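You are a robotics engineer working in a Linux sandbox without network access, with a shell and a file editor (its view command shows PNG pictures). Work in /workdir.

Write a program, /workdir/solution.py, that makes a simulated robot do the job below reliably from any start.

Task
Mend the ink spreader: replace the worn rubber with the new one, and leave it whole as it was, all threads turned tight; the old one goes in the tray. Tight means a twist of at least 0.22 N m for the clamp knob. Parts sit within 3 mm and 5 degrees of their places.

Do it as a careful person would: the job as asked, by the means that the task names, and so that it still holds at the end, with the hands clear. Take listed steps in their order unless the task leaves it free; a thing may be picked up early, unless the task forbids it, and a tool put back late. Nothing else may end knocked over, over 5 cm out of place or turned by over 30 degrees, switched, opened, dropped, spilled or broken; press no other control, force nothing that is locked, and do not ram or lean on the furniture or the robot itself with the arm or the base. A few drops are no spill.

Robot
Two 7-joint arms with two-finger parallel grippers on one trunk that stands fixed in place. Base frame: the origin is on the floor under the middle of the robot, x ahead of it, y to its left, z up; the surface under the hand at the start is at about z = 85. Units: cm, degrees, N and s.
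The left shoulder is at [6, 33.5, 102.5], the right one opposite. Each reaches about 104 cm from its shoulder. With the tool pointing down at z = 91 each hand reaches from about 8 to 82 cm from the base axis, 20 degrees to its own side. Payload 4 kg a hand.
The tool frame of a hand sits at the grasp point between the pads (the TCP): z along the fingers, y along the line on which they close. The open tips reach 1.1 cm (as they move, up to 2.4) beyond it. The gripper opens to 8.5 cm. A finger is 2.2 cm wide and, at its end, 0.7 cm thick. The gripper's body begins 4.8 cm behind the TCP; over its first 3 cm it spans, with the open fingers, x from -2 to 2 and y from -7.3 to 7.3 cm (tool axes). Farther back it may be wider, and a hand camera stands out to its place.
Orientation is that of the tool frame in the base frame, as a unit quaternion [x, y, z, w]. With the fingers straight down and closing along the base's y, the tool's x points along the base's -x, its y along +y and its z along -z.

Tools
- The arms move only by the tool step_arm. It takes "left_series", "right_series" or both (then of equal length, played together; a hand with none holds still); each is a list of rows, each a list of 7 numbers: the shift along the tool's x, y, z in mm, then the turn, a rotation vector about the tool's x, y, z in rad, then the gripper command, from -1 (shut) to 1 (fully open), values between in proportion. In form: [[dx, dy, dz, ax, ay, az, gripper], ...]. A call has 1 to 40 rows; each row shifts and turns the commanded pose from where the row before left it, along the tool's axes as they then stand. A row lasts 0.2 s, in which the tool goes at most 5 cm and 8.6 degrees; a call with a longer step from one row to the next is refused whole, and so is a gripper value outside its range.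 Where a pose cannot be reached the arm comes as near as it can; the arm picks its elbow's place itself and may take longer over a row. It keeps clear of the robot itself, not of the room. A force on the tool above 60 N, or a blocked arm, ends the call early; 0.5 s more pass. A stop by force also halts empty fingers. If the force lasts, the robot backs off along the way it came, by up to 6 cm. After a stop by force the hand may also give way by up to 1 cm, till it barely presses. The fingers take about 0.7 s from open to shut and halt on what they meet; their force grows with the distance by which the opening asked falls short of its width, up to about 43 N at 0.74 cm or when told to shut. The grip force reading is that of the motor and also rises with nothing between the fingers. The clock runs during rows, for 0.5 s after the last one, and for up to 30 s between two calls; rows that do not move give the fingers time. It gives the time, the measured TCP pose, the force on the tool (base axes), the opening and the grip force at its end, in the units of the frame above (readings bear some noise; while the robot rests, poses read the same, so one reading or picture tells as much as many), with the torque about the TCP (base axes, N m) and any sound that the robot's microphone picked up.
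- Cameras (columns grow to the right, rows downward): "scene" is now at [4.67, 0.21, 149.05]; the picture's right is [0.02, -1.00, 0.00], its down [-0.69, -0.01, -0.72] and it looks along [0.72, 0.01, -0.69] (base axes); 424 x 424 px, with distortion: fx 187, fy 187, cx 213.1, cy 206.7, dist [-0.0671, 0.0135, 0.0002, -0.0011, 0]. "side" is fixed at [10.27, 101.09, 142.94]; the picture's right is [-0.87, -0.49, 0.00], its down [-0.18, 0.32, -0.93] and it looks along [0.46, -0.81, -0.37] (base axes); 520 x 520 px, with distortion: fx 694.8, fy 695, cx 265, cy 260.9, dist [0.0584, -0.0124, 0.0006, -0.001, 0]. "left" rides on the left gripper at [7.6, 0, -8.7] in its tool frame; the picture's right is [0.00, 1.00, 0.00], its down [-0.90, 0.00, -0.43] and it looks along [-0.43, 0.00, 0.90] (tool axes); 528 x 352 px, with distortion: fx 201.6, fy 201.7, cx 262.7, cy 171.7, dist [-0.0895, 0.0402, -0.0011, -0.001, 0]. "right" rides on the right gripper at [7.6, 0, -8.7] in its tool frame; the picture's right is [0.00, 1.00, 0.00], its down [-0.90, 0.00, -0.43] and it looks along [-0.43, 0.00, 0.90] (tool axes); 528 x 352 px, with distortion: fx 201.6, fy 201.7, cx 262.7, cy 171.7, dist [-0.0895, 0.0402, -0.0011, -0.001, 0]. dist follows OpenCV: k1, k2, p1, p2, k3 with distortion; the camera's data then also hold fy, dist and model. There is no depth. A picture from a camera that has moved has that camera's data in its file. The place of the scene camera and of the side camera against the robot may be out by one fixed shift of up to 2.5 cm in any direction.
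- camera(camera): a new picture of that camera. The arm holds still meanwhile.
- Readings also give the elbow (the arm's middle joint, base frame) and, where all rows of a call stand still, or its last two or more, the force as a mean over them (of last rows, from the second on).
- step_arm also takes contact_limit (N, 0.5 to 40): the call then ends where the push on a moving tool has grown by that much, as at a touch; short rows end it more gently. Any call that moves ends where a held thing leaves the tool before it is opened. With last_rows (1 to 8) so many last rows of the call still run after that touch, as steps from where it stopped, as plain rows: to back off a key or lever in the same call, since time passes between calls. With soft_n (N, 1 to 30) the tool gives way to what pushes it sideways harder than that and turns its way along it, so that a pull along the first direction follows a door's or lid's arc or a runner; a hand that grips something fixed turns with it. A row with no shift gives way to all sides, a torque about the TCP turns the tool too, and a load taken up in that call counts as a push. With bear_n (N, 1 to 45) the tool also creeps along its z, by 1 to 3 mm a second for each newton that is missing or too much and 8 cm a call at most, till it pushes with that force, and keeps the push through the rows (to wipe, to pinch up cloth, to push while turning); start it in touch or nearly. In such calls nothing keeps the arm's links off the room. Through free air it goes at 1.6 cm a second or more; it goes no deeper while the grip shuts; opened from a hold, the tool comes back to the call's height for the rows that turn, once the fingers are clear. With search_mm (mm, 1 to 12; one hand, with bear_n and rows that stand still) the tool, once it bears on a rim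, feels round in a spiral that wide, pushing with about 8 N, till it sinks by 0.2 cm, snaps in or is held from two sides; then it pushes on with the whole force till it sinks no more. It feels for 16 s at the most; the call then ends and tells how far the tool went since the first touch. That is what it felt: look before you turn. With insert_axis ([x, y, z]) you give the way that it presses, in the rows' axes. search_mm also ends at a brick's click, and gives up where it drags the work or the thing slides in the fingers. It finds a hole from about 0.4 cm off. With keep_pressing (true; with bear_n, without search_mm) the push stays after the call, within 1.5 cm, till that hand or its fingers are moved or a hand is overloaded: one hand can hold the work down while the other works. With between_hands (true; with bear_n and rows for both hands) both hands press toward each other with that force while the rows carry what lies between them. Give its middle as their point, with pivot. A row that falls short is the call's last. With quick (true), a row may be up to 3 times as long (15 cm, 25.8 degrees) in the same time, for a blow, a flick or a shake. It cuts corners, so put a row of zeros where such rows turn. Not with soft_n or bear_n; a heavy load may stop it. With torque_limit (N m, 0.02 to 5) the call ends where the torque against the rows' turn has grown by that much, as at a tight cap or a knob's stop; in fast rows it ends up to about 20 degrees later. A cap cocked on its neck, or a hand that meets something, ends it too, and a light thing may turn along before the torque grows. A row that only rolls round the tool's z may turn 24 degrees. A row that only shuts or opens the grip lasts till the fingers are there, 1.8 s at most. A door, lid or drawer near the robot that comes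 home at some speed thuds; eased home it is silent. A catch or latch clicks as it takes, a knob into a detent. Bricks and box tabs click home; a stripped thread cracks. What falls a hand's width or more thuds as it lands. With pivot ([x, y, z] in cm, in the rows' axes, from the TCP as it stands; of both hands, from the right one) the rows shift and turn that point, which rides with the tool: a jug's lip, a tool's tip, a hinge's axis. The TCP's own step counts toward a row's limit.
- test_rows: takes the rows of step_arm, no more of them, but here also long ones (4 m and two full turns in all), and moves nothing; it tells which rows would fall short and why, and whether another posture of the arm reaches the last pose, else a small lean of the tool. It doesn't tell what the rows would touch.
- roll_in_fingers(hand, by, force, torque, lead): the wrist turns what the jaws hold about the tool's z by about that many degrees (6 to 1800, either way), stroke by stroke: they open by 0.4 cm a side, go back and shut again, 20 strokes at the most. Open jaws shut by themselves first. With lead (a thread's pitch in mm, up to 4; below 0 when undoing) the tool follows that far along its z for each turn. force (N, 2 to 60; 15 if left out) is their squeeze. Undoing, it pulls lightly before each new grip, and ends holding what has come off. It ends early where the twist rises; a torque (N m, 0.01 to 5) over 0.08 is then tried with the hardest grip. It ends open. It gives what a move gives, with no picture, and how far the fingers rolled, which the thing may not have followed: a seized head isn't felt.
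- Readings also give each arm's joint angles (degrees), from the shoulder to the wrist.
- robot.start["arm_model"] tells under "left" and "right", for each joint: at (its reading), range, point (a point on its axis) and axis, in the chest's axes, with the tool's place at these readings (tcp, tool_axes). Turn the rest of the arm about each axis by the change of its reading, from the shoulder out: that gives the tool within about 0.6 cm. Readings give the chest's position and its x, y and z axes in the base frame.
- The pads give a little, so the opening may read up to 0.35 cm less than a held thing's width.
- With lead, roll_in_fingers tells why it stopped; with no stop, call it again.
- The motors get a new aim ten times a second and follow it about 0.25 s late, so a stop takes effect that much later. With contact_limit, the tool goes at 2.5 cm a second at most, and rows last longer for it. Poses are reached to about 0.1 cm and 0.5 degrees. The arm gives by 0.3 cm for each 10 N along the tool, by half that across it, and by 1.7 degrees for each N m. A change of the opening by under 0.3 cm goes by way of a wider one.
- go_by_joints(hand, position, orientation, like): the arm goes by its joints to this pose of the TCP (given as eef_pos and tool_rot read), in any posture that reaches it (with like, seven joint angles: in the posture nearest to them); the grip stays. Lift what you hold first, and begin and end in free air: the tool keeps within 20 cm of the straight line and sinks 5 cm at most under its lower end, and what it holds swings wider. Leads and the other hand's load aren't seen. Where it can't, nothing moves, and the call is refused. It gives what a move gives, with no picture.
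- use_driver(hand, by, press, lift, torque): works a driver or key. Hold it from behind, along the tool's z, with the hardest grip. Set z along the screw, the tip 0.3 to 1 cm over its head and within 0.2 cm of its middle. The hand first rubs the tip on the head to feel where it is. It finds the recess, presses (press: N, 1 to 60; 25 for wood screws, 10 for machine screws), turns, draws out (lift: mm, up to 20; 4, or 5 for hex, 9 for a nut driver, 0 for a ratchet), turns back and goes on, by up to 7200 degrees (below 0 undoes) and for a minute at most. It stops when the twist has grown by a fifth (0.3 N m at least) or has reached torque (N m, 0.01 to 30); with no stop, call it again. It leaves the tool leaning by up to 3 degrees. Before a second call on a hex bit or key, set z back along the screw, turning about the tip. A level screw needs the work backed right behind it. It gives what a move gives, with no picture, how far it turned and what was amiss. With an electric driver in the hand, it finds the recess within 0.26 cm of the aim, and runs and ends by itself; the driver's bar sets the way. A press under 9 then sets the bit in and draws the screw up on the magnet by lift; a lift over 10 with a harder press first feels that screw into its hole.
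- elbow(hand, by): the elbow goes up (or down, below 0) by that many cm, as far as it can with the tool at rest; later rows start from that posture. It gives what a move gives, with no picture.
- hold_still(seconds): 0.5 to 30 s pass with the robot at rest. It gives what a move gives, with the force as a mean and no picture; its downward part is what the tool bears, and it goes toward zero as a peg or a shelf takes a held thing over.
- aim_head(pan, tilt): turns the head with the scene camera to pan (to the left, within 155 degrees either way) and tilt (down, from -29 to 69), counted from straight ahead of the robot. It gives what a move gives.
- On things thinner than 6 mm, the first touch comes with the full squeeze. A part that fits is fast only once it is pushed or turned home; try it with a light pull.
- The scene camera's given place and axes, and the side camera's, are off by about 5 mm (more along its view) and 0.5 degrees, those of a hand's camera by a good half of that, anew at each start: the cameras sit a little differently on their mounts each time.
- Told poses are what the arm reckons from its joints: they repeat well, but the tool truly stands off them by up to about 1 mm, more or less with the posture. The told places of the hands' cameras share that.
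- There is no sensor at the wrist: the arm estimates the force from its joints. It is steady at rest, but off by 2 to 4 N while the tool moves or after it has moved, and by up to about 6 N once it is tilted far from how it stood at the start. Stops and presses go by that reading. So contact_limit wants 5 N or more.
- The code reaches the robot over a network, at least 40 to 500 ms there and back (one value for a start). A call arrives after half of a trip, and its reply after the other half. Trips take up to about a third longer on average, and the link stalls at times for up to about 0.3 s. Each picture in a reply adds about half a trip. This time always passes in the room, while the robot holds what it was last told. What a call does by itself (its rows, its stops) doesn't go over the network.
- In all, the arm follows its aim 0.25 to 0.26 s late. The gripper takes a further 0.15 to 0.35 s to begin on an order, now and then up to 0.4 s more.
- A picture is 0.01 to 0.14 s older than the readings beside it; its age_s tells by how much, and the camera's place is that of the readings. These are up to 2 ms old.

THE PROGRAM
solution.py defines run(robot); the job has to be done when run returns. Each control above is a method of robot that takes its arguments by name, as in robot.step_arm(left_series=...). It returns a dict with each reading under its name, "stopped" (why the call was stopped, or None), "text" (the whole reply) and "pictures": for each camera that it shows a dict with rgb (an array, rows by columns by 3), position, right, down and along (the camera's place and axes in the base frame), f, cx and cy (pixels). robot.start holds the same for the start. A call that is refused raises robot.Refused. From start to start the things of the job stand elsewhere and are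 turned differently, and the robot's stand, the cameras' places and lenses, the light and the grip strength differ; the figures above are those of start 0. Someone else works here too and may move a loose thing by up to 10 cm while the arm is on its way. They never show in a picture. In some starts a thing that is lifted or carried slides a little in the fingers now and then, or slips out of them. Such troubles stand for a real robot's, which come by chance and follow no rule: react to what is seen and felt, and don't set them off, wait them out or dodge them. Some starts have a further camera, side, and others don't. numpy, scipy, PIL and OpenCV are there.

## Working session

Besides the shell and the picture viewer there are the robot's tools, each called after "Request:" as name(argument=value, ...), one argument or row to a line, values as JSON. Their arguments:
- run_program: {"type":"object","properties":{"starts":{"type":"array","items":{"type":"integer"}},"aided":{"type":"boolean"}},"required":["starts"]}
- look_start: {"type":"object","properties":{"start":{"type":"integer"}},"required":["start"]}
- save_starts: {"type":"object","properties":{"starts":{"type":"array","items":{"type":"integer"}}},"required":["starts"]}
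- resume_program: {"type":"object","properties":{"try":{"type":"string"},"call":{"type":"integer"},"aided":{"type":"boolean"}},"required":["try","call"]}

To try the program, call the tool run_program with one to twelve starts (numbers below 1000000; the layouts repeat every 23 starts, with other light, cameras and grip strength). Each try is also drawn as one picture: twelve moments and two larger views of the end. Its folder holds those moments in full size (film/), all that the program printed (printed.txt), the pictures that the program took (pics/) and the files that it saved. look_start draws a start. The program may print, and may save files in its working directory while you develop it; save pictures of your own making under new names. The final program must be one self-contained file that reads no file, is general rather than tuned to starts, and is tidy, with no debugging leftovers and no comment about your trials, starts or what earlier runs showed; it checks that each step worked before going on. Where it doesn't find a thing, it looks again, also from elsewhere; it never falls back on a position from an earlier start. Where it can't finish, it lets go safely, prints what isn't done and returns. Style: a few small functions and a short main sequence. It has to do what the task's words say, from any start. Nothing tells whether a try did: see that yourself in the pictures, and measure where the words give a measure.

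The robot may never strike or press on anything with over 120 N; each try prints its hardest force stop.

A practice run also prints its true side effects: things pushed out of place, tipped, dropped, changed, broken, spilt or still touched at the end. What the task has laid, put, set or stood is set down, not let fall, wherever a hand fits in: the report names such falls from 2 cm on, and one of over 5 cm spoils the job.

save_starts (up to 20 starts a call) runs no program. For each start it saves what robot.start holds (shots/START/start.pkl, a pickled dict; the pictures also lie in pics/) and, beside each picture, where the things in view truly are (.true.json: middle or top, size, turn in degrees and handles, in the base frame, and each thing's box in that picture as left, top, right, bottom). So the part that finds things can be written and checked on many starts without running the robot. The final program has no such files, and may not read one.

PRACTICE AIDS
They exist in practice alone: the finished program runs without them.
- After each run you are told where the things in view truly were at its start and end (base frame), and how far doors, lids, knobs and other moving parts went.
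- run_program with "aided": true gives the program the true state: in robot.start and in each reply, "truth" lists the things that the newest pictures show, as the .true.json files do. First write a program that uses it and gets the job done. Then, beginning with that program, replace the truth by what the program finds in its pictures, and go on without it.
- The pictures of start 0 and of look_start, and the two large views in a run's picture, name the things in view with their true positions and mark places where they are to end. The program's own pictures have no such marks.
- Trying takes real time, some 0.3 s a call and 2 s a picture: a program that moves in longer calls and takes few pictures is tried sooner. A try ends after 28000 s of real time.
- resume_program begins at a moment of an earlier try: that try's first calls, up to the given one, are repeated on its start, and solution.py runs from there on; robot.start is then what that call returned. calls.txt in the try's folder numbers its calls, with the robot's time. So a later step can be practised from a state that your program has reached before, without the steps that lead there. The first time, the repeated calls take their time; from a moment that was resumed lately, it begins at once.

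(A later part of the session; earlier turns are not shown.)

```bash
cd /workdir; ls; ls dev runs; cat dev/vision.py
```

```text
dev
pics
runs
shots
solution.py
start0
dev:
a.png
aided1.py
aided_lib.py
b.png
data.py
lib0.py
mont.py
show.py
summ.py
t.py
vis0.py
vision.py

runs:
003_start0
004_start0
005_start0
006_start0
007_start0
008_start0
008_start5
008_start6
008_start8
009_start0
010_start0
011_start0
012_start0
013_start0
import numpy as np, cv2
from scipy.spatial.transform import Rotation

def pose(position=(0, 0, 0), rotvec=(0, 0, 0)):
    T = np.eye(4)
    T[:3, :3], T[:3, 3] = Rotation.from_rotvec(rotvec, degrees=True).as_matrix(), position
    return T
def level(position, yaw): return pose(position, (0, 0, yaw))
def yaw_of(T): return np.degrees(np.arctan2(-T[0, 1], T[1, 1]))
def tilt_of(T): return np.degrees(np.arccos(np.clip(T[2, 2], -1, 1)))
def apply(T, points): return points @ T[:3, :3].T + T[:3, 3]
def nudged(T, d): return T @ pose(d[:3], d[3:])

def line(a, b, normal, drop=np.nan, gap=0.4):
    n = max(2, int(np.linalg.norm(np.subtract(b, a)) / gap))
    return np.array([[*p, *normal, drop] for p in np.linspace(a, b, n + 2)[1:-1]])
def rectangle(x0, x1, half, z=0.0, drop=np.nan, corner=0.0):
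    return np.vstack([line((x, corner - half, z), (x, half - corner, z), (s, 0), drop) for x, s in ((x0, -1), (x1, 1))]
        + [line((x0 + corner, s * half, z), (x1 - corner, s * half, z), (0, s), drop, 0.25) for s in (-1, 1)])
def holes(x, radius=0.35):
    a = np.radians(np.arange(0, 360, 30))
    return np.array([[x + radius * c, y + radius * s, 0, -c, -s, 0] for y in (-7, 0, 7) for c, s in zip(np.cos(a), np.sin(a))])
def star(mean=1.68, lobe=0.17, drop=1.3):
    a = np.radians(np.arange(0, 360, 5))
    p = (mean + lobe * np.cos(6 * a))[:, None] * np.c_[np.sin(a), np.cos(a)]
    t = np.roll(p, -1, 0) - np.roll(p, 1, 0)
    n = np.c_[-t[:, 1], t[:, 0]] / np.linalg.norm(t, axis=1)[:, None]
    return np.c_[p, 0 * a, n, 0 * a + drop]
BAR = np.vstack([rectangle(-1.3, 1.3, 10), holes(0)])
RUBBER = np.vstack([rectangle(-2.5, 2.5, 10), holes(1.2)])
PLATE = rectangle(-2.6, 3.6, 10); PLATE[PLATE[:, 3] == 1, 5] = 0
TRAY = rectangle(-4.25, 4.25, 11.3, drop=2.4, corner=0.8)
KNOB = star()

class View:
    def __init__(self, pic, tool=None, opening=8.5, mount=np.zeros(6)):
        self.pic, self.tool, self.opening = pic, tool, opening
        self.rgb = cv2.GaussianBlur(pic['rgb'].astype(np.float32), (0, 0), 0.6)
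        self.told = np.eye(4)
        self.told[:3] = np.array([pic['right'], pic['down'], pic['along'], pic['position']]).T
        self.correct(mount)
    def correct(self, mount):
        self.eye = nudged(self.told, mount)
    def project(self, points):
        q = (points - self.eye[:3, 3]) @ self.eye[:3, :3]
        x, y = np.moveaxis(np.clip(q[..., :2] / np.maximum(q[..., 2:], 1e-3), -3, 3), -1, 0)
        k1, k2, p1, p2, k3 = self.pic['dist']
        r2 = x * x + y * y
        g = 1 + r2 * (k1 + r2 * (k2 + r2 * k3))
        u = x * g + 2 * p1 * x * y + p2 * (r2 + 2 * x * x)
        v = y * g + 2 * p2 * x * y + p1 * (r2 + 2 * y * y)
        return np.stack([self.pic['f'] * u + self.pic['cx'], self.pic['fy'] * v + self.pic['cy']], -1)
    def sees(self, points, border=4):
        uv = self.project(points)
        ok = ((uv > border) & (uv < np.array(self.rgb.shape[1::-1]) - border)).all(-1)
        if self.tool is None:
            return ok
        inv = np.linalg.inv(self.tool)
        eye, q = apply(inv, self.eye[:3, 3]), apply(inv, points)
        gap = self.opening / 2 - 0.15
        for x in (1.9, 1.1, 0.0, -1.1):
            k = (x - eye[0]) / np.minimum(q[..., 0] - eye[0], -1e-6)
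            y, z = np.abs(eye[1] + k * (q[..., 1] - eye[1])), eye[2] + k * (q[..., 2] - eye[2])
            finger = (x < 1.5) & (y > gap) & (y < gap + 1.7) & (z < tip_reach(self.opening) + 0.2)
            links = (y > gap) & (z < tip_reach(self.opening) - 2.8 - 0.6 * np.maximum(y - gap - 2.5, 0))
            ok &= ~((k < 1.02) & (finger | links | (z < -4.6)))
        return ok
    def sample(self, uv, image=None):
        uv = uv.astype(np.float32)
        return cv2.remap(self.rgb if image is None else image, uv[..., 0], uv[..., 1], cv2.INTER_LINEAR, borderMode=cv2.BORDER_REPLICATE)

def tip_reach(opening):
    return np.sqrt(5.715 ** 2 - (opening / 2 - 0.55) ** 2) - 3.26

def find_edges(view, model, T, reach, image=None):
    """Model points in sight, their image normals, and where the picture shows the first edge outward of the face."""
    local, normal = model[:, :3].copy(), np.c_[model[:, 3:5], np.zeros(len(model))]
    to_eye = apply(np.linalg.inv(T), view.eye[:3, 3]) - local
    facing = (normal * to_eye).sum(1) > 0.03 * np.linalg.norm(to_eye, axis=1)
    local[facing, 2] -= model[facing, 5]
    keep = ~np.isnan(local[:, 2])
    keep[keep] = view.sees(apply(T, local[keep]))
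    local, normal = local[keep], normal[keep]
    if len(local) == 0:
        return local, np.zeros((0, 2)), np.zeros((0, 2)), np.zeros(0, bool)
    uv = view.project(apply(T, local))
    along = view.project(apply(T, local + 0.02 * np.cross([0, 0, 1], normal))) - uv
    along /= np.linalg.norm(along, axis=1)[:, None] + 1e-9
    n = np.c_[along[:, 1], -along[:, 0]]
    n *= np.sign(((view.project(apply(T, local + 0.02 * normal)) - uv) * n).sum(1))[:, None]
    s = np.arange(-reach - 1, reach + 1.01, 0.25)
    ray = uv[:, None] + s[None, :, None] * n[:, None]
    profile = sum(view.sample(ray + t * along[:, None], image) for t in (-0.8, 0, 0.8)).reshape(len(uv), len(s), -1) / 3
    slope = np.linalg.norm(profile[:, 6:] - profile[:, :-6], axis=2)
    a, b, c = slope[:, :-2], slope[:, 1:-1], slope[:, 2:]
    peaks = (b >= a) & (b > c) & (b > 7) & (b > 0.45 * slope.max(1, keepdims=True))
    i, j = np.arange(len(uv)), peaks.argmax(1)
    shift = s[4:-4][j] + 0.125 * (a - c)[i, j] / np.minimum((a - 2 * b + c)[i, j], -1e-6)
    return local, n, uv + shift[:, None] * n, peaks.any(1)

def solve(residuals, x, spread, scale):
    """Robust least squares with a prior of the given spread around zero."""
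    for _ in range(3):
        r = residuals(x)
        J = np.array([(residuals(x + 1e-3 * e) - r) / 1e-3 for e in np.eye(len(x))]).T
        w = 1 / (1 + (r / scale) ** 2) ** 2
        x = x - np.linalg.solve(J.T * w @ J + np.diag(1 / spread ** 2), J.T * w @ r + x / spread ** 2)
    return x

def misses(view, T, edges):
    local, n, target, found = edges
    return ((view.project(apply(T, local)) - target) * n).sum(1)[found]

def fit(view, model, T0, spread, reaches=(8, 5, 3, 2.5), image=None):
    x, spread = np.zeros(6), np.array(spread, float)
    for reach in reaches:
        edges = find_edges(view, model, nudged(T0, x), reach, image)
        x = solve(lambda d: misses(view, nudged(T0, d), edges), x, spread, reach / 2.5)
    T = nudged(T0, x)
    return T, (np.abs(misses(view, T, edges)) < 1).sum() / max(len(edges[0]), len(model) / 3)

def calibrate(views, model, T0):
    """The camera's offset on its mount, from several pictures of one thing."""
    x, spread = np.zeros(12), np.array([.3, .3, .3, .3, .3, .3, 5, 5, 5, .01, .01, 20])
    def residuals(d):
        for view in views: view.correct(d[:6])
        return np.concatenate([misses(v, nudged(T0, d[6:]), e) for v, e in zip(views, edges)])
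    edges = [find_edges(v, model, fit(v, model, T0, (2, 2, 1, .01, .01, 5), (12, 8, 5, 3))[0], 2.5) for v in views]
    for scale in (10, 4, 1.5, 1):
        x = solve(residuals, x, spread, scale)
    r = residuals(x)
    return x[:6], nudged(T0, x[6:]), np.median(np.abs(r))
```

```bash
cd /workdir; cat dev/lib0.py; cat dev/aided1.py; cat dev/data.py; cat dev/t.py; cat dev/show.py; cat dev/vis0.py
```

```text
import pickle, time
import numpy as np
from scipy.spatial.transform import Rotation as Rot

LOG = []
S = {}
def frame(yaw, lean=0.0):
    c, s = np.cos(np.radians(yaw)), np.sin(np.radians(yaw))
    R = np.array([[c, s, 0], [s, -c, 0], [0, 0, -1.0]])
    return R @ Rot.from_euler('y', lean, degrees=True).as_matrix()

class Arm:
    def __init__(s, robot, name):
        s.robot, s.name, s.g = robot, name, 1.0
        S['r'] = robot.start
    @property
    def r(s): return S['r']
    @r.setter
    def r(s, v): S['r'] = v
    @property
    def p(s): return np.array(s.r[s.name + '_eef_pos'], float)
    @property
    def R(s): return Rot.from_quat(s.r[s.name + '_tool_rot']).as_matrix()
    @property
    def az(s):
        q7 = s.r[s.name + '_joint angles'][6]
        guess = 340 - q7 if s.name == 'left' else 20 + q7
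        y = s.R[:, 1]
        a = np.degrees(np.arctan2(y[0], -y[1]))
        return guess + (a - guess + 180) % 360 - 180
    def show(s, tag=''):
        n = s.name; r = s.r
        print(tag, 't', r['t'], n[0], r[n+'_eef_pos'], 'az %.1f' % s.az, np.round(Rot.from_matrix(frame(s.az).T @ s.R).as_rotvec(degrees=True),1)[:2].tolist(), 'F', r[n+'_contact_force'], 'M', r[n+'_moment'], 'op', r[n+'_opening'], r[n+'_finger_force'], 'J', [round(x) for x in r[n+'_joint angles']], (r['stopped'] or '')[:60])
    def rows(s, p, az=None, lean=0, step=3.0):
        p0, az0 = s.p, s.az
        az = az0 if az is None else az
        t0 = Rot.from_matrix(frame(az0).T @ s.R).as_rotvec()
        t1 = np.array([0, np.radians(lean), 0])
        n = int(max(1, np.ceil(np.linalg.norm(p - p0) / step), np.ceil((abs(az - az0) + np.degrees(np.linalg.norm(t1 - t0))) / 8)))
        Rs = [frame(az0 + (az - az0) * k / n) @ Rot.from_rotvec(t0 + (t1 - t0) * k / n).as_matrix() for k in range(n + 1)]
        return [[*map(float, a.T @ (p - p0) * 10 / n), *map(float, Rot.from_matrix(a.T @ b).as_rotvec()), s.g] for a, b in zip(Rs, Rs[1:])]
    def step(s, rows, **kw):
        for k in range(0, len(rows), 40):
            s.r = s.robot.step_arm(**{s.name + '_series': rows[k:k+40]}, **kw)
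        return s.r
    def move(s, p, az=None, lean=0, step=3.0, **kw):
        s.step(s.rows(np.array(p, float), az, lean, step), **kw)
        s.show('move %s' % np.round(p, 2).tolist())
    def grip(s, width):
        s.g = float(np.clip(width / 8.5 * 2 - 1, -1, 1))
        s.step([[0]*6 + [s.g]]); s.show('grip')
    def pic(s, tag, cam=None):
        r = s.robot.camera(camera=cam or s.name)
        r['state'] = {k: v for k, v in s.r.items() if k != 'pictures'}
        LOG.append((tag, r))
        pickle.dump(LOG, open('log.pkl', 'wb'))
        return r
def truth(r, names=('clamp knob', 'clamp bar', 'worn rubber', 'new rubber', 'spreader holder')):
    print('    T', [(t['name'], t['centre'], t['yaw'], t['tilt']) for t in r.get('truth', []) if t['name'] in names])
def extra(r):
    skip = ('left_', 'right_', 'chest', 'head', 't:')
    print('   >>', ' | '.join(l for l in r['text'].splitlines() if not l.startswith(skip)))
def T(a, tag, names=None):
    r = a.pic(tag)
    truth(r) if names is None else truth(r, names)
W = {}
def see(a, tag, cam=None):
    r = a.pic(tag, cam)
    for t in r['truth']:
        if 'centre' in t:
            old = W.get(t['name'])
            if old is not None and np.abs(np.array(t['centre']) - old['centre']).max() > 0.25 and t['name'] in NAMES:
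                print('    T', t['name'], t['centre'], t['yaw'], t['tilt'])
            W[t['name']] = t
NAMES = ('clamp knob', 'clamp bar', 'worn rubber', 'new rubber', 'spreader holder', 'tray')
def C(n): return np.array(W[n]['centre'])
def sh(a): return np.array([6, 33.5 if a.name == 'left' else -33.5, 102.5])
def span(a, p, az, lean): return np.linalg.norm(p - 30.95 * frame(az, lean)[:, 2] - sh(a))
def near(a, p, az, lean):
    p = np.array(p, float)
    while span(a, p, az, lean) > 72:
        d = sh(a) - p; d[2] = 0; p += 0.3 * d / np.linalg.norm(d)
    return p
def home(a): return 270 if a.name == 'left' else 90
def reach(w): return 1.1 + np.sqrt(5.715**2 - (w/2 - 0.55)**2) - 4.36
def tcp(c, w, az, lean, tip):
    R = frame(az, lean); s = np.sin(np.radians(lean))
    p = np.array(c, float) - (reach(w) - 0.4) * R[:, 2]
    p[2] = tip + reach(w) * np.cos(np.radians(lean)) + 1.0 * abs(s)
    return p
def lean_for(a, pts):
    for l in (0, 4, 8, 12, 16):
        if all(span(a, np.array([p[0], p[1], 93.0]), home(a), l) < 72.5 for p in pts): return l
    return 20
def away(a):
    a.move(near(a, a.p + [0, 0, 5], a.az, 10), None, 10)
    a.move([48, 30 if a.name == 'left' else -30, 104], home(a), step=4)
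def calib(a):
    c = C('clamp bar'); s = 1 if a.name == 'left' else -1
    for k, (az, lean, h) in enumerate([(-90, 0, 8), (90, 0, 8), (0, 30, 7), (0, 0, 7)]):
        az = home(a) + s * az
        a.move(near(a, c + [0, 0, h], az, lean), az, lean); see(a, 'cal%d%s' % (k, a.name))
def go(a, p, az, lean, **kw):
    a.move(p, az, lean, **kw)
    if np.linalg.norm(a.p - p) > 0.12: a.move(p, az, lean)
def pick(a, name, w, lean, gap):
    for k in range(3):
        c = C(name); az = home(a) + (W[name]['yaw'] + 180) % 180 - 90
        a.g = (w + gap) / 4.25 - 1
        a.move(near(a, c + [0, 0, 7.5], az, lean), az, lean); see(a, name + '_above')
        if np.linalg.norm(C(name) - c) < 1: break
    c = C(name)
    p = tcp(c, w, az, lean, W[name]['foot_top_z'][0] + 0.15)
    go(a, p + [0, 0, 2.0], az, lean); see(a, name + '_near')
    a.move(p, az, lean, step=0.5, contact_limit=8)
    a.grip(0)
    a.move(a.p + [0, 0, 3.2], None, lean, step=0.5); see(a, name + '_held')
    return a.p - C(name)
def down(a, z, lean):
    a.move([*a.p[:2], z], None, lean, step=0.25, contact_limit=6)
def insert(a, name, w, lean, off, x):
    h = C('spreader holder')
    p = np.array([h[0] + x, h[1], 90.3]) + off
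    go(a, p, home(a), lean, step=2); see(a, name + '_over')
    d = np.array([h[0] + x, h[1], 0]) - C(name); d[2] = 0
    if np.linalg.norm(d) > 0.15: go(a, a.p + d, home(a), lean)
    down(a, 87.0 + off[2], lean); see(a, name + '_in')
    a.grip(w + 1.0)
    a.move(near(a, a.p + [0, 0, 5.5], a.az, lean), None, lean, step=1.5); see(a, name + '_done')
def roll(a, deg, **kw):
    n = int(np.ceil(abs(deg) / 23.9))
    a.step([[0, 0, 0, 0, 0, float(np.radians(-deg / n)), a.g]] * n, **kw); a.show('roll %d' % deg)
def run(robot):
    L, R = Arm(robot, 'left'), Arm(robot, 'right')
    for t in robot.start['truth']:
        if 'centre' in t: W[t['name']] = t
    K, O = (L, R) if C('clamp bar')[1] > 0 else (R, L)
    s = 1 if K is L else -1
    L.move([45, 28, 112], 200); R.move([45, -28, 112], 160)
    see(L, 'survey_left'); see(R, 'survey_right'); see(L, 'survey_scene', 'scene')
    calib(O); away(O); calib(K)
    c = C('clamp knob'); lo = 210 if K is L else -90
    K.g = 4.6 / 4.25 - 1
    go(K, c + [0, 0, 4.5], lo, 0); see(K, 'knob_near')
    for k in range(8):
        go(K, c + [0, 0, 1.9 + k * 0.067], lo, 0, step=1)
        K.grip(0); roll(K, 240); K.grip(4.6)
        roll(K, -240)
    see(K, 'knob_mid')
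    go(K, c + [0, 0, 1.9 + 8 * 0.067], lo + 60, 0)
    K.r = robot.roll_in_fingers(hand=K.name, by=-1080, lead=-1.0, force=30); K.show('rif'); extra(K.r)
    K.g = -1
    K.move(K.p + [0, 0, 1.5]); see(K, 'knob_held')
    off = K.p - C('clamp knob')
    spot = np.array([54.5, c[1] + 15 * s, 87.5])
    K.move([*spot[:2], K.p[2]], home(K), step=2)
    K.move(spot + off + [0, 0, 0.6]); down(K, spot[2] + off[2] - 0.5, 0); K.grip(5.5)
    K.move(K.p + [0, 0, 6]); see(K, 'knob_parked')
    if K is L: away(L)
    lean = lean_for(R, [C('clamp bar')])
    off = pick(R, 'clamp bar', 2.6, lean, 1.6)
    spot = np.array([53.3, c[1] - 1, 86.7])
    R.move([*(spot + off)[:2], R.p[2]], 90, lean, step=2); R.move(spot + off + [0, 0, 0.6], 90, lean)
    down(R, spot[2] + off[2] - 0.5, lean); R.grip(4.2)
    R.move(R.p + [0, 0, 5], None, lean); see(R, 'bar_parked')
    away(R)
    lean = lean_for(L, [C('worn rubber'), C('tray')])
    off = pick(L, 'worn rubber', 5.0, lean, 1.3)
    L.move(near(L, C('tray') + [-7, 0, 6], 270, lean), 270, lean, step=2); see(L, 'tray_beside')
    go(L, C('tray') + off + [0, 0, 2.3], 270, lean, step=2); see(L, 'tray_over')
    down(L, 86.6 + off[2], lean); see(L, 'tray_in')
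    L.grip(5.3)
    L.move(L.p + [0, 0, 3], None, lean, step=0.7); see(L, 'tray_out')
    L.g = 1
    L.move(near(L, L.p + [0, 0, 4], 270, lean), None, lean); see(L, 'tray_done')
    away(L)
    lean = lean_for(R, [C('new rubber'), c])
    R.g = 1
    R.move(near(R, c + [0, 0, 4], 90, lean), 90, lean); see(R, 'holder')
    off = pick(R, 'new rubber', 5.0, lean, 2.0)
    insert(R, 'new rubber', 5.0, lean, off, -3.9)
    off = pick(R, 'clamp bar', 2.6, lean, 2.0)
    insert(R, 'clamp bar', 2.6, lean, off, -2.7)
    if K is L: away(R)
    K.g = 0.5
    K.move(C('clamp knob') + [0, 0, 8], home(K)); see(K, 'knob_above')
    az = home(K) + (W['clamp knob']['yaw'] + 90 + 30) % 60 - 30
    go(K, C('clamp knob') + [0, 0, 4.5], az, 0); see(K, 'knob_near2')
    go(K, C('clamp knob') + [0, 0, 1.9], az, 0, step=1); K.grip(0)
    K.move(K.p + [0, 0, 4.3], step=1); see(K, 'knob_held2')
    off = K.p - C('clamp knob')
    h = C('spreader holder')
    go(K, np.array([h[0] - 2.7, h[1], 91.4]) + off, lo + 240, 0, step=2); see(K, 'knob_over')
    down(K, 90.3 + off[2], 0); see(K, 'knob_on')
    print('T', W['clamp knob'])
import sys; sys.path.insert(0,'dev')
import pickle
from vision import *
def load(run):
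    out={}
    for tag,r in pickle.load(open(f'runs/{run}/log.pkl','rb')):
        cam,pic=list(r['pictures'].items())[0]; st=r['state']; tool=None; op=8.5
        if cam in('left','right'):
            tool=np.eye(4); tool[:3,:3]=Rotation.from_quat(st[cam+'_tool_rot']).as_matrix(); tool[:3,3]=st[cam+'_eef_pos']; op=st[cam+'_opening']
        v=View(pic,tool,op); v.cam=cam; v.truth={t['name']:t for t in r.get('truth',[]) if 'centre' in t}; v.tag=tag
        while tag in out: tag+='2'
        out[tag]=v
    return out
def true_pose(v,name):
    t=v.truth[name]; c=np.array(t['centre']); c[2]+=t['size'][2]/2
    if name=='spreader holder': c+= [-2.7,0,-2.6]
    return level(c,t['yaw']+90)
def draw(v,model,T,image=None,sc=3,box=None):
    im=cv2.resize(v.pic['rgb'],None,fx=sc,fy=sc,interpolation=cv2.INTER_CUBIC)
    local,n,tg,found=find_edges(v,model,T,2.5,image)
    for p,q,f in zip(v.project(apply(T,local)),tg,found):
        cv2.circle(im,tuple(np.round((p+.5)*sc-.5).astype(int).tolist()),1,(0,255,0) if f and np.linalg.norm(p-q)<1 else (255,0,0),-1)
    return im
def save(f, im): cv2.imwrite(f, np.ascontiguousarray(im[..., ::-1]))
def s(T): return '%7.2f %7.2f %7.2f yaw %6.1f tilt %4.1f'%(*T[:3,3],yaw_of(T),tilt_of(T))
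from data import *
np.set_printoptions(precision=2,suppress=True,linewidth=200)
for st in (0,5,6,8):
    D=load(f'008_start{st}'); M={}
    for h in ('left','right'):
        vs=[D[f'cal{k}{h}'] for k in range(4)]
        T0=true_pose(vs[3],'clamp bar')
        m,T,e=calibrate(vs,BAR,T0); M[h]=m
        print(st,h,m,s(T),'res %.2f'%e)
    for v in D.values():
        if v.cam in M: v.correct(M[v.cam])
    for tag,name,model in [('clamp bar_above','clamp bar',BAR),('clamp bar_held','clamp bar',BAR),('worn rubber_above','worn rubber',RUBBER),('worn rubber_held','worn rubber',RUBBER),('holder','spreader holder',PLATE),('new rubber_above','new rubber',RUBBER),('new rubber_over','new rubber',RUBBER),('knob_near','clamp knob',KNOB),('knob_above','clamp knob',KNOB),('knob_held2','clamp knob',KNOB)]:
        v=D[tag]; T0=true_pose(v,name)
        T,q=fit(v,model,T0,(1,1,1 if model is not KNOB else .05,.01,2 if 0 else .01,10) if 'held' not in tag and 'over' not in tag or model is KNOB else (1,1,1,5,.01,5))
        print('   %-18s'%tag,T[:3,3]-T0[:3,3],'yaw %.1f tilt %.1f q %.2f'%(yaw_of(T)-yaw_of(T0),tilt_of(T),q))
import sys; sys.path.insert(0,'dev')
from vis0 import *
run=sys.argv[1]; sc=float(sys.argv[2]); cols=int(sys.argv[3]); tags=sys.argv[4:]
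P=load(run)
ims=[]
for t in tags:
    im=cv2.resize(P[t]['rgb'],(int(528*sc),int(352*sc)),interpolation=cv2.INTER_CUBIC); cv2.putText(im,t,(5,18),0,0.6,(0,255,0),1); ims.append(im)
while len(ims)%cols: ims.append(np.zeros_like(ims[0]))
save('dev/a.png',np.vstack([np.hstack(ims[i:i+cols]) for i in range(0,len(ims),cols)]))
import numpy as np, cv2, pickle
def project(pic, P):
    d = np.asarray(P, float) - pic['position']
    z = d @ pic['along']
    x, y = d @ pic['right'] / z, d @ pic['down'] / z
    k1, k2, p1, p2, k3 = pic['dist']
    r2 = x*x + y*y
    g = 1 + r2*(k1 + r2*(k2 + r2*k3))
    u = x*g + 2*p1*x*y + p2*(r2 + 2*x*x)
    v = y*g + p1*(r2 + 2*y*y) + 2*p2*x*y
    return np.stack([pic['f']*u + pic['cx'], pic['fy']*v + pic['cy']], -1)
def ortho(pic, x0, x1, y0, y1, z, res=0.025, grid=True):
    # rows: x descending; cols: y descending
    xs = np.arange(x1, x0, -res); ys = np.arange(y1, y0, -res)
    X, Y = np.meshgrid(xs, ys, indexing='ij')
    uv = project(pic, np.stack([X, Y, np.full_like(X, z)], -1)).astype(np.float32)
    im = cv2.remap(pic['rgb'], uv[..., 0], uv[..., 1], cv2.INTER_CUBIC)
    if grid:
        im = np.ascontiguousarray(im)
        for x in range(int(np.ceil(x0)), int(x1)+1):
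            r = int(round((x1-x)/res)); cv2.line(im, (0, r), (12, r), (0,255,0), 1); cv2.putText(im, str(x), (14, r+4), 0, 0.4, (0,255,0))
            for y in range(int(np.ceil(y0)), int(y1)+1):
                c = int(round((y1-y)/res)); cv2.circle(im, (c, r), 1, (255,0,255), -1)
        for y in range(int(np.ceil(y0)), int(y1)+1):
            c = int(round((y1-y)/res)); cv2.putText(im, str(y), (c-6, 12), 0, 0.4, (0,255,0))
    return im
def save(f, im): cv2.imwrite(f, np.ascontiguousarray(im[..., ::-1]))
def load(run):
    return {t: list(r['pictures'].values())[0] for t, r in pickle.load(open(f'runs/{run}/log.pkl', 'rb'))}
```

```bash
cd /workdir; python3 dev/show.py 008_start0 1 3 survey_left survey_right cal3right knob_near knob_held knob_parked "clamp bar_above" "worn rubber_above" tray_beside tray_over holder "new rubber_above"; ls shots/0 shots/0/pics; cat shots/0/pics/000_scene.true.json | head -c 3500
```

```text
shots/0:
pics
start.pkl

shots/0/pics:
000_left.json
000_left.png
000_left.true.json
000_right.json
000_right.png
000_right.true.json
000_scene.json
000_scene.png
000_scene.true.json
000_side.json
000_side.png
000_side.true.json
{"time_s": 0.0, "things": [{"name": "new rubber", "centre": [72.0, -23.0, 87.4], "size": [20.0, 5.0, 0.9], "yaw": -90.0, "tilt": 0, "foot_top_z": [87.0, 87.9], "box": [243, 198, 281, 207]}, {"name": "clamp bar", "centre": [62.0, 1.0, 88.4], "size": [20.0, 2.6, 1.0], "yaw": -90.0, "tilt": 0, "foot_top_z": [87.9, 88.9], "box": [191, 212, 237, 218]}, {"name": "clamp knob", "centre": [62.0, 1.0, 90.2], "size": [3.7, 3.2, 2.6], "yaw": -90.0, "tilt": 0, "foot_top_z": [88.9, 91.5], "box": [209, 208, 219, 217]}, {"name": "worn rubber", "centre": [60.8, 1.0, 87.4], "size": [20.0, 5.0, 0.9], "yaw": -90.0, "tilt": 0, "foot_top_z": [87.0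, 87.9], "box": [190, 218, 238, 224]}, {"name": "tray", "top": [73.5, 25.0, 86.6], "size": [22.0, 7.8], "yaw": -90.0}, {"name": "spreader holder", "centre": [64.7, 1.0, 87.9], "size": [20.0, 10.6, 3.4], "yaw": -90.0, "tilt": 0, "foot_top_z": [86.2, 89.6], "box": [193, 203, 236, 215]}, {"name": "tray", "centre": [73.5, 25.0, 87.4], "size": [22.6, 8.5, 2.4], "yaw": -90.0, "tilt": 0, "foot_top_z": [86.2, 88.6], "box": [141, 192, 190, 207]}, {"name": "spreader parts board", "centre": [65.0, 1.0, 86.0], "size": [72.0, 32.0, 2.0], "yaw": -90.0, "tilt": 0, "foot_top_z": [85.0, 87.0], "box": [126, 192, 302, 245]}]}
```

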